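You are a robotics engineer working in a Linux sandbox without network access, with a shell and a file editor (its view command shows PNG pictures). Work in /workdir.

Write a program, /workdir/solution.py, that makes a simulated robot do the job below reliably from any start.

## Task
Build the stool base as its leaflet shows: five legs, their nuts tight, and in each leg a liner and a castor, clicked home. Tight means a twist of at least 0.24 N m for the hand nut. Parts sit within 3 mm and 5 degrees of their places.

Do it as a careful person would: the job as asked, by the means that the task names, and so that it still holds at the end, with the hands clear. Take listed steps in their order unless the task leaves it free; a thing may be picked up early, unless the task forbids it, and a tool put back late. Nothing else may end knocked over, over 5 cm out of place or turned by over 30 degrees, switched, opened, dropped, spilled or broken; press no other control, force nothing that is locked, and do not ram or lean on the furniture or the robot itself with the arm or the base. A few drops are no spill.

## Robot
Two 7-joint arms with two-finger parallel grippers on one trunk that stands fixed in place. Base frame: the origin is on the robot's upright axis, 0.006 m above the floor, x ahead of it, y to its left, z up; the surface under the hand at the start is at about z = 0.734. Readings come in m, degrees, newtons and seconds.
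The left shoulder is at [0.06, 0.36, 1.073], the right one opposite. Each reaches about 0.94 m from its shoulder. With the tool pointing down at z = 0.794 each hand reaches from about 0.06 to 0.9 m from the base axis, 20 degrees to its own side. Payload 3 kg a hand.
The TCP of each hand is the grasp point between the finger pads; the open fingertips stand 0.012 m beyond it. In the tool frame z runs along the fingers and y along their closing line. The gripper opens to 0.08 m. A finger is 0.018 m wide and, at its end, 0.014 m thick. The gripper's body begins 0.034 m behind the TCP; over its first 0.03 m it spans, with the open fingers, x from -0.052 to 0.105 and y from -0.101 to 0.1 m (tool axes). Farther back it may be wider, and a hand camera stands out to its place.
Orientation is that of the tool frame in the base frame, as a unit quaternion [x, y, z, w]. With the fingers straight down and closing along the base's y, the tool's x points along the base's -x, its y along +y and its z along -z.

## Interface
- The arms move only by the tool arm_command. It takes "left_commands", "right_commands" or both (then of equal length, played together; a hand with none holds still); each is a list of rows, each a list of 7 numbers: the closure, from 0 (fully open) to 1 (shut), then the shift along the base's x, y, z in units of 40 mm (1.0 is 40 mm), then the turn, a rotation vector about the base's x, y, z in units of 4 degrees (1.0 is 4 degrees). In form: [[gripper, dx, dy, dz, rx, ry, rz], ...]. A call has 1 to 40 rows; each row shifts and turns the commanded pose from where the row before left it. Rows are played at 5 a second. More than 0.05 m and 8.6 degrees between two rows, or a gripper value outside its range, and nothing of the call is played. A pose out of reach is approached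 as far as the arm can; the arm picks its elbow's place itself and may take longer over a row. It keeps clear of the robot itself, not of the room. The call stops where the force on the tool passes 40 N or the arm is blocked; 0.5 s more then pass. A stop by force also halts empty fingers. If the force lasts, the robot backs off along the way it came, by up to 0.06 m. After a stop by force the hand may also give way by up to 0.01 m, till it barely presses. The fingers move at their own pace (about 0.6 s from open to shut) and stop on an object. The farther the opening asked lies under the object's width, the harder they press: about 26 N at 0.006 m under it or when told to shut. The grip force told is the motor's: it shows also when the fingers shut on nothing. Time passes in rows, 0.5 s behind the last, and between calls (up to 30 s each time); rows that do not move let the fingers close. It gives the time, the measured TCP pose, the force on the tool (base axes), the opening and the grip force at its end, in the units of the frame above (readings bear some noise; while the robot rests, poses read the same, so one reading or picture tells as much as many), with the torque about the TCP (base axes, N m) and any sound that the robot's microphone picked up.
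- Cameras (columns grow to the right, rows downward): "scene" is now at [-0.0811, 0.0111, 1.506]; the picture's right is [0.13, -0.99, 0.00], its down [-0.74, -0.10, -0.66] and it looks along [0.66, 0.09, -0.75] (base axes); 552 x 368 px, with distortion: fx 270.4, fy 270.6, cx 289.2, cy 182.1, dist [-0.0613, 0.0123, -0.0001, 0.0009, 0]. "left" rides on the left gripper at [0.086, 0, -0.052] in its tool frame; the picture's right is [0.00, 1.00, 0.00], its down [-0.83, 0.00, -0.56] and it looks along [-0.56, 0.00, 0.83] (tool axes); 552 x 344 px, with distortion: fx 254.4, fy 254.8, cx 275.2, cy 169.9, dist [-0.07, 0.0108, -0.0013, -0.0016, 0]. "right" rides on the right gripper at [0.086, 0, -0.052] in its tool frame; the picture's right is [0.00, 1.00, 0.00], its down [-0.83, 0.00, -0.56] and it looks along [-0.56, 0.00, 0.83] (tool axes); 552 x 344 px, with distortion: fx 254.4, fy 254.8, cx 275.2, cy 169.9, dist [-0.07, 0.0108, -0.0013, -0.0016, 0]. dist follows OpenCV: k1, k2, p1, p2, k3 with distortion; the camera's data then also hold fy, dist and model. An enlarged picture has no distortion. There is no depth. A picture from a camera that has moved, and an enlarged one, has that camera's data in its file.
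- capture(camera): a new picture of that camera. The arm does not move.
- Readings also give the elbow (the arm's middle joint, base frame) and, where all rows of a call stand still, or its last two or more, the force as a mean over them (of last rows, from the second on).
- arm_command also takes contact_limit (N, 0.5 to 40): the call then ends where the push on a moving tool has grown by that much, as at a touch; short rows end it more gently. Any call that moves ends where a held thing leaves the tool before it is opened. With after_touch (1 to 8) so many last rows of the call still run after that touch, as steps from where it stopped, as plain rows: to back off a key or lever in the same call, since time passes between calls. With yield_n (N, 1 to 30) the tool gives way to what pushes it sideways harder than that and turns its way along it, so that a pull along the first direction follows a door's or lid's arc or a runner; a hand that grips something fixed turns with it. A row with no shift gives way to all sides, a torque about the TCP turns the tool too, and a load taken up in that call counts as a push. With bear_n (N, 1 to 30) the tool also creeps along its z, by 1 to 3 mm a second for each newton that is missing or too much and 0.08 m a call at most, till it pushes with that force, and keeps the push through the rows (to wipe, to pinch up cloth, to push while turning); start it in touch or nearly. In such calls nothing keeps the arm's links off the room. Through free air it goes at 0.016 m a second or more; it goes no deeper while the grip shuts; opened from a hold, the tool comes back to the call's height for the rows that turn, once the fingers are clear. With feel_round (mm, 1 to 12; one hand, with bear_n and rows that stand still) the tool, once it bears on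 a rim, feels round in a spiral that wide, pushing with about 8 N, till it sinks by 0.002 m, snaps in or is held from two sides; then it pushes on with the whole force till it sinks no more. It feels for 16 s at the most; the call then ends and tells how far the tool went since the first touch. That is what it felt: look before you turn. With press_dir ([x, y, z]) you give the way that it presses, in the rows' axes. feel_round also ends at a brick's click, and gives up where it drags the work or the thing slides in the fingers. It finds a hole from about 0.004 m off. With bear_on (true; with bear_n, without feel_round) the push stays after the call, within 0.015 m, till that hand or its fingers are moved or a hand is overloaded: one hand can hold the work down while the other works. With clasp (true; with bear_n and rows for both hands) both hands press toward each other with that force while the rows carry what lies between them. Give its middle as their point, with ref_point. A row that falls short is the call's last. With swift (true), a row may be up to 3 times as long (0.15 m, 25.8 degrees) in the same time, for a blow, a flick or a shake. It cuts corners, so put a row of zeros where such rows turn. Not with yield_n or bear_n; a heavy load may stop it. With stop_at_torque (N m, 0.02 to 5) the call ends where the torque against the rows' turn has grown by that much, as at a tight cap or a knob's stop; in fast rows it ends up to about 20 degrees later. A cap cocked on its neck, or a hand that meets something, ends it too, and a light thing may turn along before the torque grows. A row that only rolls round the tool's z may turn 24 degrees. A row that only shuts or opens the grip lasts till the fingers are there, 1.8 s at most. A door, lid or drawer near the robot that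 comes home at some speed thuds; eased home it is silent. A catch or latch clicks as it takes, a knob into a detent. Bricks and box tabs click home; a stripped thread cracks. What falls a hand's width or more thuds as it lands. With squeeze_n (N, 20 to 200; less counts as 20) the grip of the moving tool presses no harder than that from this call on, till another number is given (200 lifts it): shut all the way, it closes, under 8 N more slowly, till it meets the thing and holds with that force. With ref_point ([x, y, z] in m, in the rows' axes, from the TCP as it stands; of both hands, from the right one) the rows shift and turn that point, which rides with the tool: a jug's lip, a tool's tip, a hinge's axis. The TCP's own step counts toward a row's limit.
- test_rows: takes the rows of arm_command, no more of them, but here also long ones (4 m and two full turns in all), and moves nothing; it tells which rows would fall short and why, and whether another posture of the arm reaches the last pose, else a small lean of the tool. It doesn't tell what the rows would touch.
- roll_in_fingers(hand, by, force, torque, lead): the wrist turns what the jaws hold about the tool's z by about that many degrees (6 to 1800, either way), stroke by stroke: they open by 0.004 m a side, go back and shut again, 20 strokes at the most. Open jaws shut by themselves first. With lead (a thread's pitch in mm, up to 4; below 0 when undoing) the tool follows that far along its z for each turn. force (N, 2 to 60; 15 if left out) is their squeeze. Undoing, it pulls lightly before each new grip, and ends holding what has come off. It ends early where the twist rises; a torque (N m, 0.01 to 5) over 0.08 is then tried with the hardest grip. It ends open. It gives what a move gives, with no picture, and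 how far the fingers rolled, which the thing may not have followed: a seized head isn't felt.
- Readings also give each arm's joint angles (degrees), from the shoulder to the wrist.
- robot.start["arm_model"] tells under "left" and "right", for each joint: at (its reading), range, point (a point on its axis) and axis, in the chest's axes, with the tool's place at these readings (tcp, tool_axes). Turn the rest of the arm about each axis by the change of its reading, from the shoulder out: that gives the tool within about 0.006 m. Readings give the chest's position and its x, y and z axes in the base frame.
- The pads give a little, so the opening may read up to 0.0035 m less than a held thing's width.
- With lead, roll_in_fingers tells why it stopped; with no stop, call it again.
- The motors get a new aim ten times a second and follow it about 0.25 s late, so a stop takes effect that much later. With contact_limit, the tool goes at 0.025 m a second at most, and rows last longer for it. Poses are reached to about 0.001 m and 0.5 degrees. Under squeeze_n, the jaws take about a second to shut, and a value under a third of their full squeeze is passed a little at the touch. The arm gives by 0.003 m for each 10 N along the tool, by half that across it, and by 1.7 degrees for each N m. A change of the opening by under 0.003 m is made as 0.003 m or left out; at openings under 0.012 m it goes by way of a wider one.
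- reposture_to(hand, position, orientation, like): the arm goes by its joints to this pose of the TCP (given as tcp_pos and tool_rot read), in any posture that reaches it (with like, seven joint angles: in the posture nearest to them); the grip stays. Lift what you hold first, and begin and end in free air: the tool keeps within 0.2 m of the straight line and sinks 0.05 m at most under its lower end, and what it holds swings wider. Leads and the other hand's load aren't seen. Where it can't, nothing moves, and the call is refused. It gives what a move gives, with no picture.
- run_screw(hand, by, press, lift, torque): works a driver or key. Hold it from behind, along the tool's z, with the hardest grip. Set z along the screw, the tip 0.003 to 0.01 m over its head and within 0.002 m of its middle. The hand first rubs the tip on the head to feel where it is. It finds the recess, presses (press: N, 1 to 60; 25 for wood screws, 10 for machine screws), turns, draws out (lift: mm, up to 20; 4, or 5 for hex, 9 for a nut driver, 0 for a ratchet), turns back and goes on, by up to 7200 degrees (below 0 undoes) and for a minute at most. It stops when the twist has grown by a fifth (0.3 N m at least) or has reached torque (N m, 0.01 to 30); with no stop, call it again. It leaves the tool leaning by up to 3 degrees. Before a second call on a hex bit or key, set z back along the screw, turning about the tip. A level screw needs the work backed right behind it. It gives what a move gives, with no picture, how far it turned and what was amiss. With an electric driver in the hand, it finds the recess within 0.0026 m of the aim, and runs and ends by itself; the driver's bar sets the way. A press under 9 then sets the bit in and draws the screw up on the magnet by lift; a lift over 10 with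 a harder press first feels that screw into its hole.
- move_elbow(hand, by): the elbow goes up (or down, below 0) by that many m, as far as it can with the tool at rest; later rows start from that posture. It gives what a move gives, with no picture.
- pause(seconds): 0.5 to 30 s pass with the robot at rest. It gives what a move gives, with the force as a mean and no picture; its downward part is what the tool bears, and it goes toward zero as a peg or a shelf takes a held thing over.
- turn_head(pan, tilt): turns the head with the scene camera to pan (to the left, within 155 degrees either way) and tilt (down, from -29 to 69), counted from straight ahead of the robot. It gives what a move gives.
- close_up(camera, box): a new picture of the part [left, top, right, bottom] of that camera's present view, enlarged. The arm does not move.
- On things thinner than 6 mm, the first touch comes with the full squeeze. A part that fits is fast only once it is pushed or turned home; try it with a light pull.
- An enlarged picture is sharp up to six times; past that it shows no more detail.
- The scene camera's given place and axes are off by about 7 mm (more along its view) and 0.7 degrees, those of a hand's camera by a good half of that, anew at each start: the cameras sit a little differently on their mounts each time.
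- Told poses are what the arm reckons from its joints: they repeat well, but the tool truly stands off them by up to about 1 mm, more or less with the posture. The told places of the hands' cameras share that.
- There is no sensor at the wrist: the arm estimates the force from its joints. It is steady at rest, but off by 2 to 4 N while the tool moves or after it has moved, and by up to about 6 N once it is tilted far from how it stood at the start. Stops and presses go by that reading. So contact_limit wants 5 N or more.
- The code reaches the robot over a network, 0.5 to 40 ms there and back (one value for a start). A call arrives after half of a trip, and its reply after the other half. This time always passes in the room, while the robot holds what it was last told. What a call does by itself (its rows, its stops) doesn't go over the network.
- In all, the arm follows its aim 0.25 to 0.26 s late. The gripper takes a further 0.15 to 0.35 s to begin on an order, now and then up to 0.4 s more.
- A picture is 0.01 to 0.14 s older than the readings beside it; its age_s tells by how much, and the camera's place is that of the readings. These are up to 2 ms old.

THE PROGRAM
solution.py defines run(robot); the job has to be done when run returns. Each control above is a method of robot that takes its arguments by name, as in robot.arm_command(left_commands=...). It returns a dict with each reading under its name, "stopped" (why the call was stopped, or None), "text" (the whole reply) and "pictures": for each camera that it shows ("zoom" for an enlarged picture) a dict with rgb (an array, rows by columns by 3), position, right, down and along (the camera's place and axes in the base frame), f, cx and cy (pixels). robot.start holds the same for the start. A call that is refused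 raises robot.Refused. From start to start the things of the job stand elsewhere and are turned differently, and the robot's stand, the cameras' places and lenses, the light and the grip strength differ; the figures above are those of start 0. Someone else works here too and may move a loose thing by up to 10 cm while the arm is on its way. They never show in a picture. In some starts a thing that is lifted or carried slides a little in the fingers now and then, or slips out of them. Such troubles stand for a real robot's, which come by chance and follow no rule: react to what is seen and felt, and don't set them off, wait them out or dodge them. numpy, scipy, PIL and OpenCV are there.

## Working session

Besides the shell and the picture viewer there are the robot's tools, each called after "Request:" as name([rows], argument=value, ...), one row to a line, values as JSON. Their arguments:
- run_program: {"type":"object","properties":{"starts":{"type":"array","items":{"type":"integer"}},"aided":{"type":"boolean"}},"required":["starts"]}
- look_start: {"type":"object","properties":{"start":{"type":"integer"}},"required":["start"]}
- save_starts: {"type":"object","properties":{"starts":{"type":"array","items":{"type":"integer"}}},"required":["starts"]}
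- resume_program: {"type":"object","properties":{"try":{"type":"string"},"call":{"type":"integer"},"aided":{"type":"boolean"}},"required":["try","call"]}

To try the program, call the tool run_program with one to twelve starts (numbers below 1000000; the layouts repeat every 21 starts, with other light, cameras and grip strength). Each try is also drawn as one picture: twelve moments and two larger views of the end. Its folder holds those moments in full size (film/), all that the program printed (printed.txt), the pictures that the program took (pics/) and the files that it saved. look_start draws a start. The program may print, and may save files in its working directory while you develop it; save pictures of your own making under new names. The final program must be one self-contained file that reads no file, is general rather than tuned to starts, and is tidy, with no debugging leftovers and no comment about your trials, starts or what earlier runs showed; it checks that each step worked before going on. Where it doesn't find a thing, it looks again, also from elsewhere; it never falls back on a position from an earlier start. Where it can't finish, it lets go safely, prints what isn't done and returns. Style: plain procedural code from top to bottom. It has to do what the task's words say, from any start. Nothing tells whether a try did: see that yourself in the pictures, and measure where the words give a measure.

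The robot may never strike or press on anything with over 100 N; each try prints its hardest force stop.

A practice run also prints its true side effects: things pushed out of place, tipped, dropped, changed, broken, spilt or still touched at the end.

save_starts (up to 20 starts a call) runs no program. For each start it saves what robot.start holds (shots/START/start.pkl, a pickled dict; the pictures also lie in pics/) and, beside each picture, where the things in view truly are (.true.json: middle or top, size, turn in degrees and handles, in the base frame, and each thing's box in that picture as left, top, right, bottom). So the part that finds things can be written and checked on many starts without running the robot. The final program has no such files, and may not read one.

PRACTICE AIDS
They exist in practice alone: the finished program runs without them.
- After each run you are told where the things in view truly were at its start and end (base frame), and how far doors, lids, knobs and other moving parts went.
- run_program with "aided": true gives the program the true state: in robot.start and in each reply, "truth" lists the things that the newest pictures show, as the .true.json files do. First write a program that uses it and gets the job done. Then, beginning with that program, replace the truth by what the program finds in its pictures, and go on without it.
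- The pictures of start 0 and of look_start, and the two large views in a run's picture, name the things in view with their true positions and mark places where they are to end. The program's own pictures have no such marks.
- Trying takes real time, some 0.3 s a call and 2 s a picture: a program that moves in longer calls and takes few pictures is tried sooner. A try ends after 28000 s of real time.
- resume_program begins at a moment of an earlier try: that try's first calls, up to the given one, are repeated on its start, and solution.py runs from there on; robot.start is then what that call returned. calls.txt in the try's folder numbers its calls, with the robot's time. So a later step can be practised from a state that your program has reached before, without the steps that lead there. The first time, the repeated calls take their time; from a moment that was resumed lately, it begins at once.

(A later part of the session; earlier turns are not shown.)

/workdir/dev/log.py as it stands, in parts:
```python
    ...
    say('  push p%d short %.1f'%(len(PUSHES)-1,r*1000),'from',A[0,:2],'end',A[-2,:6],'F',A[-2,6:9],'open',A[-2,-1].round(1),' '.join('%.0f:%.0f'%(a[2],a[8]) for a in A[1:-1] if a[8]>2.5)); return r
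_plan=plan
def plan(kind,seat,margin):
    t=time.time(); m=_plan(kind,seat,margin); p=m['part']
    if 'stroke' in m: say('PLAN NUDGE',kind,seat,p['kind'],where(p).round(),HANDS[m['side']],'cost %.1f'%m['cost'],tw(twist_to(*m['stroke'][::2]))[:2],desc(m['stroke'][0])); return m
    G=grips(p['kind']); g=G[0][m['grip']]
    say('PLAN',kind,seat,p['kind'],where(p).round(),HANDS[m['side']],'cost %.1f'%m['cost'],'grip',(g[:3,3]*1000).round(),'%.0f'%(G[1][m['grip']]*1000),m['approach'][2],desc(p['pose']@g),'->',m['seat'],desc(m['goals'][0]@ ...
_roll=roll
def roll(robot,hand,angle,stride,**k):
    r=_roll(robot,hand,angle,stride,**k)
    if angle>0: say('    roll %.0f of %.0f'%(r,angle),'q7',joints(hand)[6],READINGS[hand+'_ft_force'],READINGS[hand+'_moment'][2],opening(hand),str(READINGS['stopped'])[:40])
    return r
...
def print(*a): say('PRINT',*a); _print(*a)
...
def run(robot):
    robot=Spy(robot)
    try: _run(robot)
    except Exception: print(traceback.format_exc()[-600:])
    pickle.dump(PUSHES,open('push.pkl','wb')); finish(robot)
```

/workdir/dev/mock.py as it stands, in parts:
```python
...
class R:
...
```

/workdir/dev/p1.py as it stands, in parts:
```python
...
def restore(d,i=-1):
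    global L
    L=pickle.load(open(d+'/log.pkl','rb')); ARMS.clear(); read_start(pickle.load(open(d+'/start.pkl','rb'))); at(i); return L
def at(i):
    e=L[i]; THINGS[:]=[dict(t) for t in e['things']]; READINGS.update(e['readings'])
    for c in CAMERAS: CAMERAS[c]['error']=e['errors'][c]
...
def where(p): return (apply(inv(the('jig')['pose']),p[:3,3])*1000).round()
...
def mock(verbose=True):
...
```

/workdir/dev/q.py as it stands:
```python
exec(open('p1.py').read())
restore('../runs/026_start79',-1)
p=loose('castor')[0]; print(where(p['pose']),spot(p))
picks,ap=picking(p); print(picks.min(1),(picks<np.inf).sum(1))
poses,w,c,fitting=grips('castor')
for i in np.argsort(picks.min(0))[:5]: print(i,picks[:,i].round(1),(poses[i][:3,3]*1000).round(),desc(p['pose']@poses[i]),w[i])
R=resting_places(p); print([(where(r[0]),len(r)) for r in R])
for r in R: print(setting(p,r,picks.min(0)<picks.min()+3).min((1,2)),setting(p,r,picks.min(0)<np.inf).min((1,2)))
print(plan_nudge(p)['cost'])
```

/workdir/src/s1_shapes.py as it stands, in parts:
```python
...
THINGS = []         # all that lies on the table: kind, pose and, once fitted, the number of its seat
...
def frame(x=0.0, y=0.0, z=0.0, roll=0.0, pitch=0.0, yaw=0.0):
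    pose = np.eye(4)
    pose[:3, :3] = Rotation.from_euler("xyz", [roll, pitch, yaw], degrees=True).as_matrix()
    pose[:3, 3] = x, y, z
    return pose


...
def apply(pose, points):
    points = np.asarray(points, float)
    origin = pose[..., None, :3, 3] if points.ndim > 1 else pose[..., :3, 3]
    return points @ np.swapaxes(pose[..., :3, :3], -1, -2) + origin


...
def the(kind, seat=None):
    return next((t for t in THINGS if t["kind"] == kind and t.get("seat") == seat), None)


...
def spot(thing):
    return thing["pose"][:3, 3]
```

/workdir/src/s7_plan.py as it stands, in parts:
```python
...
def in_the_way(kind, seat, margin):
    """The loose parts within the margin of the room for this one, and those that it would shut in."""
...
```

```bash
cd /workdir/src; cat s8_skills.py; cat ../dev/m2.py ../dev/p1.py
```

```text
# ---------------------------------------------------------------- handling the parts

def confirm(robot, hand, part):
    """Looks from where the hand is whether the part is where it should be, and refines its pose."""
    model, seen = SHAPES[part["kind"]], dict(part)
    fit([seen], [look(robot, hand, spot(part), model["radius"] + 0.008)], (0.001, 0.001, 0.0003, 0.2, 0.2, 1),
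        others(part))
    part["sure"] = seen["score"] > 0.75 * model["least"] and norm(spot(seen) - spot(part)) < 0.004
    if part["sure"]:
        part["pose"] = seen["pose"]
    return part["sure"]


def come_over(robot, hand, part, pose, width):
    """Brings the open hand over the part for a last look. Gives the tool pose corrected by that."""
    grip = inv(part["pose"]) @ pose
    take_turn(robot, hand)
    travel(robot, hand, stand_off(pose))
    jaws(robot, hand, width)
    if not confirm(robot, hand, part):
        raise Setback(f"the {part['kind']} is not where it was")
    return part["pose"] @ grip


def come_down(robot, hand, pose):
    glide(robot, hand, shifted(pose, 0.04 * way_out(pose)))
    if not glide(robot, hand, shifted(pose, 0.003 * way_out(pose)), 0.005, contact_limit=8):
        FAILED.append(pose)
        back_off(robot, hand)
        raise Setback("the hand met something on its way down")
    trim(robot, hand, shifted(pose, 0.003 * way_out(pose)))
    play(robot, hand, [np.r_[-0.003 * way_out(pose), 0, 0, 0]])


def back_off(robot, hand):
    pose = tool(hand)
    glide(robot, hand, shifted(pose, 0.045 * way_out(pose)), 0.01)
    glide(robot, hand, stand_off(pose))


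def grasp(robot, hand, part, grip, approach):
    poses, widths, _, _ = grips(part["kind"])
    turn, gap, _ = approach
    pose = come_over(robot, hand, part, part["pose"] @ poses[grip] @ turn, widths[grip] + 2 * gap)
    come_down(robot, hand, pose)
    jaws(robot, hand, 0, squeeze_n=200)
    if abs(opening(hand) - widths[grip]) > 0.005:
        FAILED.append(pose)
        part["sure"] = False
        jaws(robot, hand, widths[grip] + 2 * gap)
        back_off(robot, hand)
        raise Setback(f"the fingers did not get the {part['kind']}")
    ARMS[hand].update(load=part, hold=inv(poses[grip]), width=widths[grip], source=part["pose"])


def lift(robot, hand):
    pose, part = tool(hand), ARMS[hand]["load"]
    if not glide(robot, hand, shifted(pose, (SHAPES[part["kind"]]["depth"] + 0.012) * UP), 0.005, contact_limit=12):
        FAILED.append(pose)
        push(robot, hand, pose, 5)
        let_go(robot, hand)
        raise Setback(f"the {part['kind']} is caught")
    part["seat"] = None


def let_go(robot, hand):
    """Opens the hand, backs off and sees where the part has come to rest."""
    arm = ARMS[hand]
    part, arm["load"] = arm["load"], None
    jaws(robot, hand, arm["width"] + 0.012)
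    back_off(robot, hand)
    if confirm(robot, hand, part) and seat_of(part) is not None:
        part["seat"] = seat_of(part)
    else:
        inspect(robot, part)


def measure_hold(robot, hand):
    """Finds how the part sits in the fingers. Gives by how much its nose had moved."""
    arm, pose = ARMS[hand], tool(hand)
    part, model = arm["load"], SHAPES[arm["load"]["kind"]]
    view = look(robot, hand, spot(part), model["radius"] + 0.006)
    guesses = []
    for x, z, pitch in product((0, -0.005, 0.005), (0, -0.005, 0.005), (0, -10, 10)):
        guesses.append(dict(part, pose=pose @ frame(x, 0, z, pitch=pitch) @ arm["hold"]))
        fit(guesses[-1:], [view], (0.002, 0.001, 0.002, 2, 5, 2), [], axes=pose[:3, :3])
    if part["kind"] == "castor":
        guesses.append(dict(guesses[0]))
        sweep_stem(guesses[-1], [view], [], view["screens"])
    best = likeliest(guesses)
    if best["score"] < 0.6 * model["least"]:
        raise Setback(f"the {part['kind']} sits wrong in the fingers")
    slip = norm(apply(best["pose"], model["nose"]) - apply(part["pose"], model["nose"]))
    part.update(best)
    arm["hold"] = inv(pose) @ part["pose"]
    return slip


def push(robot, hand, target, force, rim=np.inf, touch=0.0):
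    """Goes straight down toward the pose till the tool bears with that force or something clicks, and eases off.

    While more than rim short, it bears with a light touch only and feels round in a spiral where it catches.
    The arm's give would push the tool outward, so the aim leans inward and yields to side forces.
    Gives how far the tool stayed short of the pose.
    """
    arm, rest, clicks = ARMS[hand], np.array(READINGS[hand + "_ft_force"]), SOUNDS["click"]
    inward = unit(arm["point"][0, :2] - target[:2, 3])
    give, caught_at, feels = (tool(hand) - arm["aim"])[2, 3], np.inf, 0
    for _ in range(90):
        load, off = READINGS[hand + "_ft_force"] - rest, twist_to(target, tool(hand))
        limit = touch if off[2] > rim else force
        if off[2] < caught_at - 0.003:
            caught_at, feels = off[2], 0
        if norm(load) > limit + 10 or off[2] < -0.003 or norm(off[:2]) > 0.005:
            break
        if load[2] < limit:
            growth = (tool(hand) - arm["aim"])[2, 3] - give
            give += growth
            aside = 0.35 * growth * inward * (load[2] > 2.5) + (load - load.clip(-2, 2))[:2] / 4000
            down = np.clip((limit - load[2]) / 2000, 0.001, 0.003 if off[2] > 0.007 else 0.002)
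            play(robot, hand, [np.r_[aside, -down, -0.5 * off[3:]]])
        elif off[2] > rim and feels < 16:
            feels += 1
            play(robot, hand, [np.r_[0.00016 * (feels + 2) * SPOKES[feels % 5][:3, 0], 0, 0, 0]])
        else:
            break
        if READINGS["stopped"] or SOUNDS["click"] > clicks:
            break
    short = (tool(hand) - target)[2, 3]
    glide(robot, hand, tool(hand), 0.008)
    return short


def put(robot, hand, goals, seat=None):
    """Takes the held part to the handiest of these poses. At a seat it aims by sight, and tries again if it misses."""
    arm = ARMS[hand]
    part, clicks = arm["load"], SOUNDS["click"]
    kind, model = part["kind"], SHAPES[part["kind"]]
    depth, rim, heights = (0, np.inf, [0.007]) if seat is None else (model["depth"], model["rim"], [0.006, 0.003])
    for _ in range(4):
        poses = goals @ inv(arm["hold"])
        costs = effort(shifted(poses, 0.003 * UP), arm["width"] + 0.012, obstacles(part))[HANDS.index(hand)]
        if costs.min() == np.inf:
            break
        goal, views = goals[costs.argmin()], []
        carry(robot, hand, shifted(poses[costs.argmin()], (depth + 0.028) * UP))
        for height in heights:
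            if measure_hold(robot, hand) > (0.005 if depth else 0.01):
                glide(robot, hand, shifted(tool(hand), 0.01 * UP))
                break
            if seat is not None:
                change = sight_seat(robot, hand, kind, seat, views)
                goal, goals = change @ goal, change @ goals
            target = goal @ inv(arm["hold"])
            hover(robot, hand, shifted(target, (depth + height) * UP))
        else:
            trim(robot, hand, shifted(target, (depth + height) * UP))
            short = push(robot, hand, target, 28 if depth and kind in STEPS[2:] else 6, rim, model["touch"])
            if short < rim:
                part["fast"] = kind == "castor" and SOUNDS["click"] > clicks
                part["pose"] = shifted(goal, max(short, 0) * UP)
                let_go(robot, hand)
                return
            glide(robot, hand, shifted(tool(hand), max(depth - short, 0) * UP + 0.02 * UP), 0.005)
    FAILED.append(poses[costs.argmin()])
    raise Setback(f"the {kind} could not be set in place")


def hover(robot, hand, pose):
    """Lowers the held part to a pose in free air."""
    if not glide(robot, hand, pose, 0.005, contact_limit=9):
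        FAILED.append(pose)
        glide(robot, hand, shifted(tool(hand), 0.04 * UP))
        raise Setback("something is in the way")


def sight_seat(robot, hand, kind, seat, views):
    """Adds a view of the seat and fits its place anew, as the hub has some play on the jig. Gives the change."""
    base, before, hub = base_of(kind, seat), mouth(kind, seat), the("hub")["pose"]
    views.append(look(robot, hand, before[:3, 3], 0.085 if base["kind"] == "hub" else 0.025))
    views[-1]["screens"] += solids_of([ARMS[hand]["load"]])
    guesses = [dict(base, pose=hub @ frame(yaw=yaw) @ inv(hub) @ base["pose"]) for yaw in (0, -0.8, 0.8, -1.6, 1.6)]
    for guess in guesses:
        fit([guess], views, (0.001, 0.001, 0.0003, 0.01, 0.01, 0.3), others(base, ARMS[hand]["load"]),
            (0.003, 0.002, 0.001, 0.001))
    seen = likeliest(guesses)
    if seen["score"] > 0.35 and seen["seen"] > 30:
        base["pose"] = seen["pose"]
    return mouth(kind, seat) @ inv(before)


def nudge(robot, hand, part, stroke):
    start = come_over(robot, hand, part, stroke[0], 0.04)
    jaws(robot, hand, 0)
    come_down(robot, hand, start)
    glide(robot, hand, stroke[-1], 0.004, contact_limit=8)
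    part["pose"] = shifted(part["pose"], 0.8 * (tool(hand) - start)[:3, 3])
    glide(robot, hand, moved(tool(hand), 0.1 * twist_to(stroke[-1], start)))
    back_off(robot, hand)
    jaws(robot, hand, 0.06)
    inspect(robot, part)


def carry_out(robot, move):
    hand, part = HANDS[move["side"]], move["part"]
    if "stroke" in move:
        nudge(robot, hand, part, move["stroke"])
        return
    grasp(robot, hand, part, move["grip"], move["approach"])
    lift(robot, hand)
    put(robot, hand, move["goals"], move["seat"])
    part["halted"] = True


def handiest(poses, width, spared):
    """The hand and the one of these tool poses that cost least."""
    costs = effort(poses, width, obstacles(spared))
    if costs.min() == np.inf:
        raise Setback(f"no hand gets at the {spared['kind']}")
    side, best = cheapest(costs)
    return HANDS[side], poses[best]


def roll(robot, hand, angle, stride, **options):
    """Turns the tool about its own axis. Gives how far it got."""
    count, before = int(np.ceil(abs(angle) / stride)) or 1, joints(hand)[6]
    step = np.r_[0, 0, 0, np.radians(angle / count) * ARMS[hand]["aim"][:3, 2]]
    if play(robot, hand, [step] * count, **options)["stopped"]:
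        return (joints(hand)[6] - before) * ARMS[hand]["sense"]
    return angle


def come_onto(robot, nut, wound):
    """Brings a hand's open fingers round the nut, its wrist wound that far from mid-range. Gives the hand."""
    middle = frame(*spot(nut), yaw=heading(nut["pose"][:3, 0]))
    poses = np.array([middle @ upright(z=0.006, yaw=yaw) for yaw in np.arange(22.5, 360, 45)])
    hand, _ = handiest(poses, 0.041, nut)
    pose = poses[np.abs(postures(hand, poses)[0][:, 6] + 45 - wound * ARMS[hand]["sense"]).argmin()]
    come_down(robot, hand, come_over(robot, hand, nut, pose, 0.041))
    return hand


def come_off(robot, hand, nut):
    nut["pose"] = tool(hand) @ inv(upright(z=0.006, yaw=22.5))
    jaws(robot, hand, 0.041)
    back_off(robot, hand)
    inspect(robot, nut)


def tighten(robot, nut):
    """Spins the nut down with a light grip; then, with a firm one, it has to stand a slow twist of 0.4 N m."""
    hand = come_onto(robot, nut, -135)
    lowest, turned, snug = spot(the("hub"))[2] + 0.06, 0, False
    for _ in range(18):
        jaws(robot, hand, 0, squeeze_n=200 if snug else 20)
        if abs(opening(hand) - 0.03) > 0.004:
            break
        if not snug:
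            play(robot, hand, [np.r_[0, 0, np.clip(lowest - tool(hand)[2, 3], -0.001, 0), 0, 0, 0]])
        angle, stride = (15, 1.5) if snug else (260 - turned, 22.5)
        turned += roll(robot, hand, angle, stride, stop_at_torque=0.4 if snug else 0.3)
        resisted = "torque" in str(READINGS["stopped"])
        nut["fast"], snug = snug and resisted, resisted
        if nut["fast"] or READINGS["stopped"] and not resisted:
            break
        jaws(robot, hand, 0.041)
        turned += roll(robot, hand, min(245 - turned, 0) if snug else -45 * round(turned / 45), 22.5)
    come_off(robot, hand, nut)
    nut["fast"] &= nut["seat"] is not None and proud(nut, nut["seat"])[2] < -0.006


def slacken(robot, nut):
    hand = come_onto(robot, nut, 45)
    jaws(robot, hand, 0, squeeze_n=200)
    nut["fast"] = False
    roll(robot, hand, -135, 22.5)
    come_off(robot, hand, nut)


def measure_skew(robot, leg):
    """How far the leg's socket stands to the side of its place. The nuts show where the studs are that they hide."""
    hub, nuts = the("hub"), [thing for thing in THINGS if thing["kind"] == "nut" and thing.get("fast")]
    views = [look_closely(robot, apply(leg["pose"], (-0.05, 0, 0)), 0.15, leg)]
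    views += [look(robot, views[0]["camera"], spot(thing), 0.1) for thing in (hub, leg)]
    fit([hub, leg, *nuts], views, (0.002, 0.002, 0.0003, 0.01, 0.01, 2), THINGS, (0.006, 0.004, 0.003, 0.002, 0.001, 0.001))
    aside = [apply(inv(home("nut", nut["seat"])), spot(nut))[1] for nut in nuts]
    hub["pose"] = hub["pose"] @ frame(yaw=np.degrees(sum(aside) / 5 / 0.055))
    return apply(inv(home("leg", leg["seat"])) @ leg["pose"], (0.08, 0, 0))[1]


def straighten(robot, leg):
    """Checks the leg under its tight nut. If it is askew, slackens the nut and turns the leg right."""
    seat, skew = leg["seat"], measure_skew(robot, leg)
    leg["fast"] = abs(skew) < min(0.0028 + 0.001 * leg.get("reworked", 0), 0.006)
    if not leg["fast"]:
        leg["reworked"] = leg.get("reworked", 0) + 1
        picks, approaches = picking(leg)
        side, grip = cheapest(picks - 20 * grips("leg")[0][:, 0, 3])
        if picks.min() == np.inf:
            raise Setback("no hand gets at the leg")
        slacken(robot, the("nut", seat))
        grasp(robot, HANDS[side], leg, grip, APPROACHES[approaches[side, grip]])
        target = ARMS[HANDS[side]]["source"] @ frame(-0.08, yaw=np.degrees(-skew / 0.16)) @ frame(0.08) @ grips("leg")[0][grip]
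        glide(robot, HANDS[side], target, 0.001, contact_limit=8)
        trim(robot, HANDS[side], target)
        let_go(robot, HANDS[side])


def press_liner(robot, liner):
    """Presses the liner home with the shut fingers."""
    poses = np.array([tips_at(frame(*spot(liner) + 0.004 * UP, yaw=yaw), tilt) @ upright(yaw=side)
                      for yaw in range(0, 360, 15) for tilt in (0, 25, 35, 45, 52) for side in (0, 180)])
    hand, pose = handiest(poses, 0.0, liner)
    pose = come_over(robot, hand, liner, pose, 0.04)
    jaws(robot, hand, 0)
    come_down(robot, hand, shifted(pose, 0.003 * UP))
    way = proud(liner, liner["seat"])[2] * UP
    short = push(robot, hand, shifted(pose, -way), 31)
    liner["pose"] = shifted(liner["pose"], max(short, 0) * UP - way)
    back_off(robot, hand)
    jaws(robot, hand, 0.04)
    if not confirm(robot, hand, liner):
        inspect(robot, liner)
    liner["fast"] = liner["seat"] is not None and proud(liner, liner["seat"])[2] < 0.002


def press_castor(robot, castor):
    """Grips the castor anew, as squarely over its stem as can be, and presses till it clicks or stands a light pull."""
    picks, approaches = picking(castor)
    picks += 300 * norm((grips("castor")[0][:, :3, 3] - SHAPES["castor"]["nose"])[:, :2], axis=1)
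    if picks.min() == np.inf:
        raise Setback("no hand gets at the castor")
    (side, grip), clicks = cheapest(picks), SOUNDS["click"]
    hand = HANDS[side]
    grasp(robot, hand, castor, grip, APPROACHES[approaches[side, grip]])
    goal = home("castor", castor["seat"], heading(castor["pose"][:3, 0]))
    push(robot, hand, goal @ inv(ARMS[hand]["hold"]), 31)
    holds = False
    if SOUNDS["click"] == clicks:
        holds = not glide(robot, hand, shifted(tool(hand), 0.008 * UP), 0.0005, contact_limit=7)
        push(robot, hand, goal @ inv(ARMS[hand]["hold"]), 31)
        SOUNDS["pop"] = 0
    castor.update(pose=goal, fast=holds or SOUNDS["click"] > clicks)
    if not castor["fast"]:
        FAILED.append(tool(hand))
    let_go(robot, hand)


def put_aside(robot, hand):
    """Frees the hand: the part goes on a free spot or back where it came from, or else down where it is."""
    arm = ARMS[hand]
    try:
        put(robot, hand, np.concatenate([*resting_places(arm["load"]), [arm["source"]]]))
    except Setback:
        if arm["load"]:
            glide(robot, hand, shifted(tool(hand), (spot(the("jig")) - tool(hand)[:3, 3]) * UP), 0.005, contact_limit=6)
            let_go(robot, hand)
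import sys; A=sys.argv[1:]; sys.argv=['x']
exec(open('p1.py').read())
LAY=pickle.load(open('layouts.pkl','rb'))
def setup(a):
    s,*d=a.split(','); restore(LAY[int(s)]['run']); THINGS[:]=[dict(t,seat=None) for t in LAY[int(s)]['things']]; FAILED.clear()
    if d:
        for t in THINGS: t['pose']=shifted(t['pose'],(float(d[0]),float(d[1]),0))
if __name__=='__main__':
  for a in A:
    setup(a); t=time.time(); o=mock(False); print(a,' '.join(x for x in o if x[:2] not in('nu','li') or int(x.split(':')[1])>3),'%.0fs'%(time.time()-t),flush=True)
exec(open('t0.py').read())
def restore(d,i=-1):
    global L
    L=pickle.load(open(d+'/log.pkl','rb')); ARMS.clear(); read_start(pickle.load(open(d+'/start.pkl','rb'))); at(i); return L
def at(i):
    e=L[i]; THINGS[:]=[dict(t) for t in e['things']]; READINGS.update(e['readings'])
    for c in CAMERAS: CAMERAS[c]['error']=e['errors'][c]
def vw(i):
    e=L[i]; rgb=cv2.imdecode(e['jpg'],1); return dict(e,target=e['point'],rgb=rgb,image=cv2.GaussianBlur(rgb.astype(np.float32),(0,0),.9))
def where(p): return (apply(inv(the('jig')['pose']),p[:3,3])*1000).round()
def desc(T): return 'lean %.0f cam%+.1f slant %.0f'%(np.degrees(np.arccos(-T[2,2].clip(-1,1))),T[2,0],np.degrees(np.arcsin(T[2,1])))
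def mock(verbose=True):
    out=[]
    for kind in STEPS:
        for seat in ORDER:
            for n in range(7):
                if the(kind,seat) or not base_of(kind,seat): break
                t=time.time()
                try: m=plan(kind,seat,.008)
                except Setback as e: out.append('FAIL %s%d'%(kind,seat)); verbose and print(out[-1]); break
                p=m['part']; G=grips(p['kind']); g=G[0][m['grip']]; c=effort(m['goals']@g,G[1][m['grip']]+.012,obstacles(p))[m['side']]; goal=m['goals'][c.argmin()]
                if verbose: print(kind,seat,p['kind'],where(p['pose']),HANDS[m['side']],'cost %.1f'%m['cost'],'grip',(g[:3,3]*1000).round(),'%.0f'%(G[1][m['grip']]*1000),m['approach'][2],desc(p['pose']@g),'->',m['seat'],where(goal),desc(goal@g),'%.1fs'%(time.time()-t))
                out.append('%s%s%s:%.0f'%(p['kind'][:2],HANDS[m['side']][0].upper(),'-' if m['seat'] is None else m['seat'],m['cost']))
                p['pose']=goal; p['seat']=m['seat'] if m['seat']==seat else None
    return out
if __name__=='__main__' and sys.argv[0].endswith('p1.py'):
    restore(sys.argv[1]); J=the('jig')['pose']; THINGS[-1]['pose']=J@frame(.099,.278,.0325)
    print([len(grips(k)[0]) for k in STEPS]); mock()
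```

```bash
cd /workdir/dev; (timeout 560 python3 m2.py 78 79 80 81 > /tmp/m2a.txt 2>&1 &) ; timeout 500 python3 mock.py ../runs/017_start42 2>&1 | tail -15; cat /tmp/m2a.txt
```

```text
leg 1: no way was found to bring a leg there
castor 2: no way was found to bring a castor there
The stool base is built.
78 leL2:2 leL3:4 caL-:4 leR4:1 leR1:2 caL-:4 leR0:2 caR2:6 caL3:6 caL4:6 caL-:7 caR1:4 caL-:6 caL0:3 149s
```

```bash
cd /workdir/dev; cat mock.py; sleep 400; cat /tmp/m2a.txt
```

```text
import os,pickle,sys
os.environ['OMP_NUM_THREADS']='1'
d=os.path.abspath(sys.argv[1]); os.chdir('/tmp')
exec(compile(open('/workdir/solution.py').read(),'/workdir/solution.py','exec'))
L=pickle.load(open(d+'/log.pkl','rb')); S=pickle.load(open(d+'/start.pkl','rb'))
class R:
    start=S; width=0
    class Refused(Exception): pass
    def __init__(s): s.r=dict(S,stopped=None,text=''); s.n=0
    def set(s,h,T): s.r[h+'_tcp_pos']=T[:3,3].tolist(); s.r[h+'_tool_rot']=Rotation.from_matrix(T[:3,:3]).as_quat().tolist(); s.r[h+'_joint angles']=postures(h,T[None])[0][0].tolist()
    def reposture_to(s,hand,position,orientation,like):
        T=frame(*position);T[:3,:3]=Rotation.from_quat(orientation).as_matrix(); s.set(hand,T); return dict(s.r)
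    def arm_command(s,**k):
        for h in HANDS:
            if h+'_commands' not in k: continue
            T=tool(h); assert 1<=len(k[h+'_commands'])<=40
            for r in k[h+'_commands']: T=moved(T,np.r_[np.array(r[1:4])*.04,np.radians(r[4:])*4])
            s.set(h,T); s.r[h+'_opening']=(1-r[0])*.08 or s.width
        s.n+='stop_at_torque' in k
        return dict(s.r,stopped='torque as asked' if 'stop_at_torque' in k and s.n%5 in(3,4) else None,text='heard: snap' if np.random.rand()<.08 else '')
    def close_up(s,**k): return dict(s.r,pictures=dict(zoom=S['pictures'][k['camera']]))
    def turn_head(s,**k): return dict(s.r)
    def capture(s,**k): return dict(s.r)
    def pause(s,**k): return dict(s.r)
def _fit(things,*a,**k):
    for t in things: t.update(score=.7,seen=100)
def locate(kind,view,near,*a,**k): return dict(kind=kind,pose=frame(*near),score=0,seen=100)
def sweep_stem(*a): pass
def find_jig(robot):
    e=next(e for e in L if len(e['things'])==22 and all(t.get('sure') for t in e['things'][2:])); THINGS[:]=e['things']
    if '017' in d: THINGS[-1]['pose']=the('jig')['pose']@frame(.099,.278,.0325)
_grasp=grasp
def grasp(robot,hand,part,grip,approach): R.width=grips(part['kind'])[1][grip]; _grasp(robot,hand,part,grip,approach)
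run(R())
78 leL2:2 leL3:4 caL-:4 leR4:1 leR1:2 caL-:4 leR0:2 caR2:6 caL3:6 caL4:6 caL-:7 caR1:4 caL-:6 caL0:3 149s
79 leR2:1 leL3:1 caL-:4 caL-:4 leR4:1 leR1:2 leR0:2 caL2:2 caL3:5 caL4:5 caL-:7 caR1:4 caL-:8 caL0:3 145s
80 leL2:2 leL3:4 leL4:4 leR1:2 leR0:1 liL-:4 caL-:4 caR2:1 caL-:14 caL3:4 caL4:5 caL-:6 caR1:3 caL-:7 caL0:4 136s
81 leR2:1 leR3:1 caL-:4 leR4:1 leR1:2 leR0:7 nuL0:4 caL2:0 caL3:1 caL4:6 caL1:5 caL-:5 caL0:3 101s
```

```bash
cd /workdir/dev; cat > /tmp/a.py <<'E'
import sys; sys.argv=['x']
exec(open('p1.py').read())
restore('../runs/017_start42')
i=next(i for i,e in enumerate(L) if len(e['things'])==22 and all(t.get('sure') for t in e['things'][2:])); at(i)
THINGS[-1]['pose']=the('jig')['pose']@frame(.099,.278,.0325)
for t in THINGS: print(t['kind'],where(t['pose']),t['pose'][:3,2].round(2), t.get('seat'))
mock()
E
python3 /tmp/a.py
```

```text
Traceback (most recent call last):
  File "/tmp/a.py", line 2, in <module>
    exec(open('p1.py').read())
    ~~~~^^^^^^^^^^^^^^^^^^^^^^
  File "<string>", line 1, in <module>
  File "<string>", line 4, in <module>
ModuleNotFoundError: No module named 'vis'
```

```bash
cd /workdir/dev; cp /tmp/a.py q.py; python3 q.py
```

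```text
hub [ 0. -0. -0.] [0. 0. 1.] None
jig [-0.  0.  0.] [ 0. -0.  1.] None
leg [-199. -362.   13.] [0. 0. 1.] None
leg [-135. -362.   13.] [ 0. -0.  1.] None
leg [   6. -362.   13.] [0. 0. 1.] None
leg [ -64. -362.   12.] [ 0. -0.  1.] None
leg [ 175. -350.   12.] [ 0. -0.  1.] None
castor [-215.  170.   22.] [ 0.63 -0.78  0.  ] None
castor [-190.  399.   55.] [ 0. -0.  1.] None
castor [173. 330.  23.] [ 0.22  0.98 -0.  ] None
castor [119. 107.  24.] [-0.96  0.27 -0.  ] None
castor [-77. 492.  12.] [0.79 0.61 0.03] None
liner [-205.  337.   29.] [0. 0. 1.] None
liner [ 99. 337.  29.] [0. 0. 1.] None
liner [-129.  337.   29.] [ 0. -0.  1.] None
liner [-53. 337.  29.] [ 0. -0.  1.] None
liner [ 23. 337.  29.] [0. 0. 1.] None
nut [ 23. 278.  33.] [ 0. -0.  1.] None
nut [-205.  278.   33.] [ 0. -0.  1.] None
nut [-53. 278.  33.] [ 0. -0.  1.] None
nut [-129.  278.   33.] [-0.  0.  1.] None
nut [ 99. 278.  32.] [ 0. -0.  1.] None
leg 2 leg [-135. -362.   13.] left cost 0.9 grip [-30.   0.   3.] 32 0 lean 0 cam+0.0 slant -0 -> 2 [109. -80.  36.] lean 0 cam-0.0 slant -0 4.6s
leg 3 castor [119. 107.  24.] left cost 4.1 grip [  0. -16.   0.] 50 0 lean 0 cam-0.0 slant -0 -> None [ 65. 170.  22.] lean 0 cam-0.0 slant 0 18.2s
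leg 3 leg [ -64. -362.   12.] left cost 1.0 grip [-30.   0.   3.] 32 0 lean 0 cam+0.0 slant -0 -> 3 [110.  79.  36.] lean 0 cam+0.0 slant -0 4.5s
leg 4 leg [ 175. -350.   12.] right cost 1.8 grip [-29.   0.   4.] 32 0 lean 10 cam-0.2 slant -0 -> 4 [-41. 128.  36.] lean 10 cam-0.2 slant 0 4.7s
leg 1 leg [-199. -362.   13.] left cost 1.5 grip [-29.   0.   4.] 32 0 lean 10 cam-0.2 slant -0 -> 1 [ -42. -128.   36.] lean 10 cam-0.2 slant -0 2.8s
leg 0 leg [   6. -362.   13.] right cost 0.8 grip [-31.   0.   4.] 32 0 lean 10 cam+0.2 slant -0 -> 0 [-135.    0.   36.] lean 10 cam+0.2 slant 0 0.9s
nut 2 nut [-53. 278.  33.] left cost 0.1 grip [0. 0. 6.] 30 0 lean 0 cam+0.0 slant 0 -> 2 [ 45. -32.  62.] lean 0 cam+0.0 slant 0 5.8s
nut 3 nut [-129.  278.   33.] left cost 0.1 grip [0. 0. 6.] 30 0 lean 0 cam-0.0 slant -0 -> 3 [45. 32. 62.] lean 0 cam+0.0 slant -0 5.1s
nut 4 nut [ 23. 278.  33.] left cost 0.0 grip [0. 0. 6.] 30 0 lean 0 cam-0.0 slant -0 -> 4 [-17.  52.  62.] lean 0 cam+0.0 slant -0 3.1s
nut 1 nut [ 99. 278.  32.] left cost 0.2 grip [0. 0. 6.] 30 0 lean 0 cam+0.0 slant -0 -> 1 [-17. -52.  62.] lean 0 cam-0.0 slant -0 1.6s
nut 0 nut [-205.  278.   33.] left cost 0.2 grip [0. 0. 6.] 30 0 lean 0 cam-0.0 slant 0 -> 0 [-55.  -0.  62.] lean 0 cam+0.0 slant 0 1.0s
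liner 2 liner [-53. 337.  29.] left cost 1.5 grip [-0. -1. 12.] 26 0 lean 30 cam+0.5 slant 0 -> 2 [ 174. -127.   52.] lean 30 cam+0.5 slant 0 7.8s
liner 3 liner [-129.  337.   29.] left cost 0.5 grip [-1.  1. 11.] 26 0 lean 10 cam+0.2 slant 0 -> 3 [175. 126.  52.] lean 10 cam+0.2 slant 0 7.1s
liner 4 liner [ 23. 337.  29.] left cost 0.0 grip [0. 0. 9.] 26 0 lean 0 cam-0.0 slant 0 -> 4 [-66. 205.  52.] lean 0 cam-0.0 slant 0 5.7s
liner 1 liner [ 99. 337.  29.] left cost 0.2 grip [0. 0. 9.] 26 0 lean 0 cam+0.0 slant -0 -> 1 [ -67. -204.   52.] lean 0 cam-0.0 slant 0 3.7s
liner 0 liner [-205.  337.   29.] left cost 0.3 grip [ 1.  1. 11.] 26 0 lean 10 cam+0.2 slant -0 -> 0 [-215.    1.   52.] lean 10 cam+0.2 slant 0 1.0s
castor 2 castor [-190.  399.   55.] left cost 1.8 grip [-13.   0.   0.] 45 0 lean 30 cam-0.5 slant 0 -> 2 [ 162. -122.   87.] lean 30 cam-0.5 slant 0 5.3s
castor 3 castor [-215.  170.   22.] left cost 4.2 grip [0. 0. 0.] 50 0 lean 30 cam+0.5 slant -0 -> 3 [162. 125.  87.] lean 60 cam-0.9 slant 0 3.9s
castor 4 castor [-77. 492.  12.] left cost 4.7 grip [  0. -16.   0.] 50 0 lean 44 cam+0.7 slant -2 -> 4 [-73. 215.  87.] lean 47 cam-0.7 slant -15 3.4s
castor 1 castor [ 65. 170.  22.] left cost 5.7 grip [  0. -16.   0.] 50 0 lean 0 cam-0.0 slant 0 -> None [-175. -235.   22.] lean 0 cam-0.0 slant 0 10.3s
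castor 1 castor [-175. -235.   22.] right cost 3.4 grip [0. 0. 0.] 50 0 lean 30 cam+0.5 slant -0 -> 1 [ -59. -194.   87.] lean 60 cam-0.9 slant 0 3.0s
castor 0 castor [173. 330.  23.] left cost 5.9 grip [  0. -16.   0.] 50 0 lean 15 cam+0.3 slant 0 -> None [ 61. 310.  46.] lean 15 cam+0.3 slant -0 11.9s
castor 0 castor [ 61. 310.  46.] left cost 3.5 grip [0. 0. 0.] 50 0 lean 30 cam+0.5 slant -0 -> 0 [-222.   11.   87.] lean 60 cam-0.9 slant 0 1.2s
```

```bash
cd /workdir/dev; cat > q.py <<'E'
src=open('mock.py').read().replace("run(R())","""
_plan=plan
def plan(kind,seat,margin):
    try: return _plan(kind,seat,margin)
    except Setback:
        J=inv(the('jig')['pose'])
        for t in THINGS: print('   ',t['kind'],(apply(J,spot(t))*1000).round(),t.get('seat'))
        print([[ (p['kind'],(apply(J,spot(p))*1000).round()) for p in g] for g in in_the_way(kind,seat,margin)])
        raise
run(R())""")
exec(src)
E
timeout 570 python3 q.py ../runs/017_start42 | head -80; ls ../runs/026_start2123 ../runs/026_start2123/film | head -40
```

```text
^^^^^^^^^^^^^
  File "<string>", line 37, in plan
  File "/workdir/solution.py", line 1796, in plan
    t=time.time(); m=_plan(kind,seat,margin); p=m['part']
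                     ~~~~~^^^^^^^^^^^^^^^^^^
  File "/workdir/solution.py", line 1796, in plan
    t=time.time(); m=_plan(kind,seat,margin); p=m['part']
                     ~~~~~^^^^^^^^^^^^^^^^^^
  File "/workdir/solution.py", line 1796, in plan
    t=time.time(); m=_plan(kind,seat,margin); p=m['part']
                     ~~~~~^^^^^^^^^^^^^^^^^^
  [Previous line repeated 989 more times]
RecursionError: maximum recursion depth exceeded

../runs/026_start2123:
calls.txt
film
film.png
log.pkl
out.txt
pics
printed.txt
push.pkl
solution.py
start.pkl

../runs/026_start2123/film:
00_0s.png
01_66s.png
02_136s.png
03_220s.png
04_348s.png
05_537s.png
06_820s.png
07_1012s.png
08_1248s.png
09_1536s.png
10_1892s.png
11_2176s.png
```

```bash
cd /workdir/dev; sed -i 's/_plan/_plan0/g' q.py; timeout 570 python3 q.py ../runs/017_start42 2>&1| head -80
```

```text
leg 5: the leg could not be set in place
leg 1: the leg could not be set in place
    hub [ 0. -0. -0.] None
    jig [-0.  0.  0.] None
    leg [ -42. -128.   38.] 1
    leg [109. -80.  36.] 2
    leg [110.  79.  36.] 3
    leg [-41. 128.  36.] 4
    castor [162. 125.  87.] 3
    castor [ 162. -122.   87.] 2
    castor [ -59. -194.   95.] 1
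    castor [-79. 204.  87.] 4
    liner [-215.    1.   52.] 0
    liner [ -67. -204.   54.] 1
    liner [175. 126.  52.] 3
    liner [ 174. -127.   52.] 2
    liner [-66. 205.  52.] 4
    nut [-17.  52.  54.] 4
    nut [-55.  -0.  54.] 0
    nut [ 45. -32.  55.] 2
    nut [45. 32. 54.] 3
    nut [-17. -52.  54.] 1
    leg [-135.    0.   36.] 0
[[], []]
castor 1: no way was found to bring a castor there
The stool base is built.
```

View /workdir/runs/026_start2123/film/11_2176s.png

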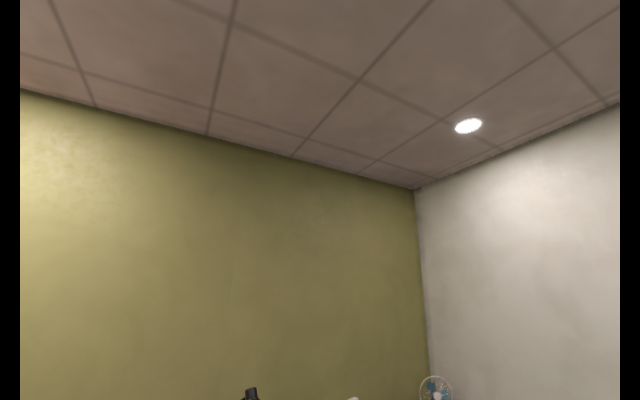

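View /workdir/runs/026_start2123/film/10_1892s.png

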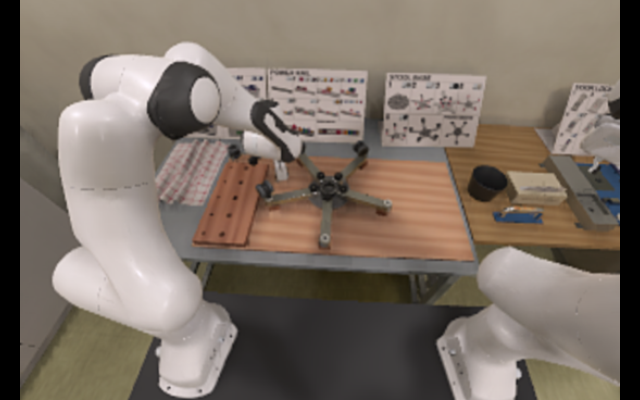

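```bash
cd /workdir/dev; cat log.py; cat o sv.py
```

```text
import pickle,time,traceback
np.set_printoptions(precision=1,suppress=True,linewidth=200)
LOG=[]; OUT=open('out.txt','w'); TRUTH={}
KN={'stool leg':'leg','hand nut':'nut','socket liner':'liner','new castor':'castor'}
MID=dict(castor=(0,0,-.0135),liner=(0,0,-.008),leg=(0,0,0),nut=(0,0,0))
_print=print
def say(*a): _print('%6.1f'%READINGS.get('t',0),'#%d'%CALLS[0],*a,file=OUT,flush=True)
CALLS=[0]; NPIC=[0]
class Spy:
    def __init__(s,r): s.r=r; s.start=r.start; s.Refused=r.Refused
    def __getattr__(s,n):
        def f(**k):
            CALLS[0]+=1
            try: o=getattr(s.r,n)(**k)
            except s.Refused as e: say('REFUSED',n,str(e)[:150]); raise
            if n=='close_up': TRUTH['now']=o.get('truth'); TRUTH['rgb']=o['pictures']['zoom']['rgb']
            if o.get('stopped') and 'asked' not in o['stopped']: say('STOP',n,o['stopped'][:150])
            for l in o['text'].split('\n'):
                if 'heard' in l or 'out of reach' in l: say('TEXT',l[:150])
            return o
        return f
def slim(t): return {k:v for k,v in t.items() if k not in('only_in','views')}
def state(): return dict(things=[slim(t) for t in THINGS],errors={c:CAMERAS[c]['error'] for c in CAMERAS},readings={k:v for k,v in READINGS.items() if k not in('pictures','arm_model','truth','text')})
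_look=look
def look(robot,camera,point,radius):
    v=_look(robot,camera,point,radius); v['id']=len(LOG)
    LOG.append(dict({k:x for k,x in v.items() if k!='image'},jpg=cv2.imencode('.png',TRUTH['rgb'])[1],truth=TRUTH['now'],point=point,radius=radius,call=CALLS[0],**state())); return v
def err(t):
    p=apply(t['pose'],MID[t['kind']]); T=[x for x in TRUTH.get('now') or [] if KN.get(x['name'])==t['kind']]
    if not T: return ''
    x=min(T,key=lambda x:norm(x['centre']-p)); return 'err %s tilt %.0f/%s'%((p-x['centre'])*1000,np.degrees(np.arccos(t['pose'][2,2].clip(-1,1))),x['tilt'])
def where(t): return apply(inv(the('jig')['pose']),spot(t))*1000
_inspect=inspect
def inspect(robot,part,*a):
    p=spot(part); s0=part.get('score',0); _inspect(robot,part,*a)
    say('inspect v%d'%(len(LOG)-2),part['kind'],where(part).round(),'score %.2f>%.2f'%(s0,part['score']),'moved %.0f'%(norm(spot(part)-p)*1000),'seat',part['seat'],'' if any(t is part for t in THINGS) else 'GONE',err(part))
def dump():
    LOG.append(state()); pickle.dump(LOG,open('log.pkl','wb')); LOG.pop()
def finish(robot):
    pickle.dump(robot.start,open('start.pkl','wb')); dump(); robot.turn_head(pan=150,tilt=-20); robot.capture(camera='scene')
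    for h in HANDS:
        try: travel(robot,h,upright(.35,.62 if h=='left' else -.62,1.1,90 if h=='left' else -90)@frame(pitch=-30)); robot.capture(camera=h)
        except Exception: pass
def tw(t): return np.r_[t[:3]*1000,np.degrees(t[3:])]
def desc(T): return 'lean %.0f cam%+.1f slant %.0f'%(np.degrees(np.arccos(-T[2,2].clip(-1,1))),T[2,0],np.degrees(np.arcsin(T[2,1])))
_confirm=confirm
def confirm(robot,hand,part):
    p=part['pose']; r=_confirm(robot,hand,part); say('  confirm v%d'%(len(LOG)-1),part['kind'],r,'score %.2f'%LASTFIT[0]['score'],tw(twist_to(p,LASTFIT[0]['pose'])),err(part)); return r
LASTFIT=[None]; _fit=fit
def fit(things,*a,**k): _fit(things,*a,**k); LASTFIT[0]=things[0]
_measure_hold=measure_hold
def measure_hold(robot,hand):
    h=ARMS[hand]['hold']; part=ARMS[hand]['load']; r=_measure_hold(robot,hand)
    say('  hold v%d'%(len(LOG)-1),'score %.2f n%d'%(part['score'],part['seen']),tw(twist_to(h,ARMS[hand]['hold'])),'open',opening(hand),err(part)); return r
_sight_seat=sight_seat; _likeliest=likeliest
def likeliest(g): LASTFIT[0]=_likeliest(g); return LASTFIT[0]
def sight_seat(robot,hand,kind,seat,views):
    m=mouth(kind,seat); r=_sight_seat(robot,hand,kind,seat,views); say('  sight v%d'%(len(LOG)-1),'score %.2f n%d'%(LASTFIT[0]['score'],LASTFIT[0]['seen']),tw(twist_to(m,mouth(kind,seat)))[[0,1,2,5]]); return r
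TRACE=[]; _play=play
def play(robot,hand,steps,**k):
    r=_play(robot,hand,steps,**k); TRACE.append((tool(hand),np.r_[r[hand+'_ft_force'],r[hand+'_moment']],opening(hand))); return r
_push=push; PUSHES=[]
def push(robot,hand,target,*a):
    f0=np.r_[READINGS[hand+'_ft_force'],READINGS[hand+'_moment']]; TRACE[:]=[(tool(hand),f0,opening(hand))]; r=_push(robot,hand,target,*a)
    A=np.array([np.r_[tw(twist_to(target,t)),f-f0,o*1000] for t,f,o in TRACE]); PUSHES.append(A)
    say('  push p%d short %.1f'%(len(PUSHES)-1,r*1000),'from',A[0,:2],'end',A[-2,:6],'F',A[-2,6:9],'open',A[-2,-1].round(1),' '.join('%.0f:%.0f'%(a[2],a[8]) for a in A[1:-1] if a[8]>2.5)); return r
_plan=plan
def plan(kind,seat,margin):
    t=time.time(); m=_plan(kind,seat,margin); p=m['part']
    if 'stroke' in m: say('PLAN NUDGE',kind,seat,p['kind'],where(p).round(),HANDS[m['side']],'cost %.1f'%m['cost'],tw(twist_to(*m['stroke'][::2]))[:2],desc(m['stroke'][0])); return m
    G=grips(p['kind']); g=G[0][m['grip']]
    say('PLAN',kind,seat,p['kind'],where(p).round(),HANDS[m['side']],'cost %.1f'%m['cost'],'grip',(g[:3,3]*1000).round(),'%.0f'%(G[1][m['grip']]*1000),m['approach'][2],desc(p['pose']@g),'->',m['seat'],desc(m['goals'][0]@g),'%.0fs'%(time.time()-t)); return m
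_roll=roll
def roll(robot,hand,angle,stride,**k):
    r=_roll(robot,hand,angle,stride,**k)
    if angle>0: say('    roll %.0f of %.0f'%(r,angle),'q7',joints(hand)[6],READINGS[hand+'_ft_force'],READINGS[hand+'_moment'][2],opening(hand),str(READINGS['stopped'])[:40])
    return r
_carry=carry; _travel=travel; CARRY=[0]
def travel(robot,hand,target):
    if ARMS[hand]['load']: say('  TRAVEL loaded, off %.0f mm'%(norm((tool(hand)-target)[:3,3])*1000),(postures(hand,target[None])[0][0]-joints(hand)).round())
    _travel(robot,hand,target)
def carry(robot,hand,target):
    t=READINGS['t']; d=norm((tool(hand)-target)[:3,3]); _carry(robot,hand,target); say('  carry %.0f mm %.0f s'%(d*1000,READINGS['t']-t),tw(twist_to(target,tool(hand))))
_measure_skew=measure_skew
def measure_skew(robot,leg):
    r=_measure_skew(robot,leg); say('  skew v%d'%(len(LOG)-3),leg['seat'],'%.1f'%(r*1000),'score %.2f hub %.2f'%(leg['score'],the('hub')['score']),tw(twist_to(the('jig')['pose'],the('hub')['pose']))[[0,1,5]],'centre %.1f'%(1000*(inv(home('leg',leg['seat']))@leg['pose'])[1,3]),
        np.array([1000*apply(inv(home('nut',n['seat'])),spot(n))[1] for n in THINGS if n['kind']=='nut' and n.get('fast')]),err(leg)); return r
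def print(*a): say('PRINT',*a); _print(*a)
_advance=advance; T0=time.time(); LIMIT=9000
def advance(robot,kind,seat,margin):
    if time.time()-T0>LIMIT: raise TimeoutError('dev limit')
    _advance(robot,kind,seat,margin)
    if is_done(kind,seat): say('DONE',kind,seat,'wall %.0f'%(time.time()-T0))
_run=run
def run(robot):
    robot=Spy(robot)
    try: _run(robot)
    except Exception: print(traceback.format_exc()[-600:])
    pickle.dump(PUSHES,open('push.pkl','wb')); finish(robot)
#!/bin/sh
# usage: o run [grep pattern]
sed 's/  */ /g; s/\[ /[/g; s/\. / /g; s/\.\]/]/g; s/ \]/]/g; s/^ //; s/-0\([] ]\)/0\1/g; s/score //; s/slant 0 //g' /workdir/runs/$1*/out.txt | cut -d' ' -f2- | grep -E "${2:-.}" | cut -c1-${3:-200}
import sys; sys.argv[0]='x'
exec(open('p1.py').read())
ims=[]
for a in sys.argv[1:]:
    if '_' in a: L=restore(glob.glob('../runs/'+a+'*')[0]); continue
    raw=a.endswith('r'); i=int(a.rstrip('r')); at(i); held=[t for t in THINGS]; at(min(i+1,len(L)-1)); v=vw(i)
    if v['camera']!='scene':
        nxt=tool(v['camera']); READINGS.update(v['readings']); now=tool(v['camera'])
        for t in THINGS[2:]:
            if opening(v['camera'])<.052 and READINGS[v['camera']+'_grip_force']>10 and norm(spot(t)-nxt[:3,3])<(.065 if t['kind']=='leg' else .025) and t.get('seat') is None and abs(spot(t)[2]-nxt[2,3])<.02: t['pose']=now@inv(nxt)@t['pose']
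    im=draw(v,[] if raw else [t for t in THINGS if t['kind']!='jig'],sc=1,gam=.7); cv2.putText(im,a,(5,20),0,.6,(255,255,0),2); ims.append(cv2.resize(im,(552,344)))
mont(ims,3,'/tmp/a.png')
```

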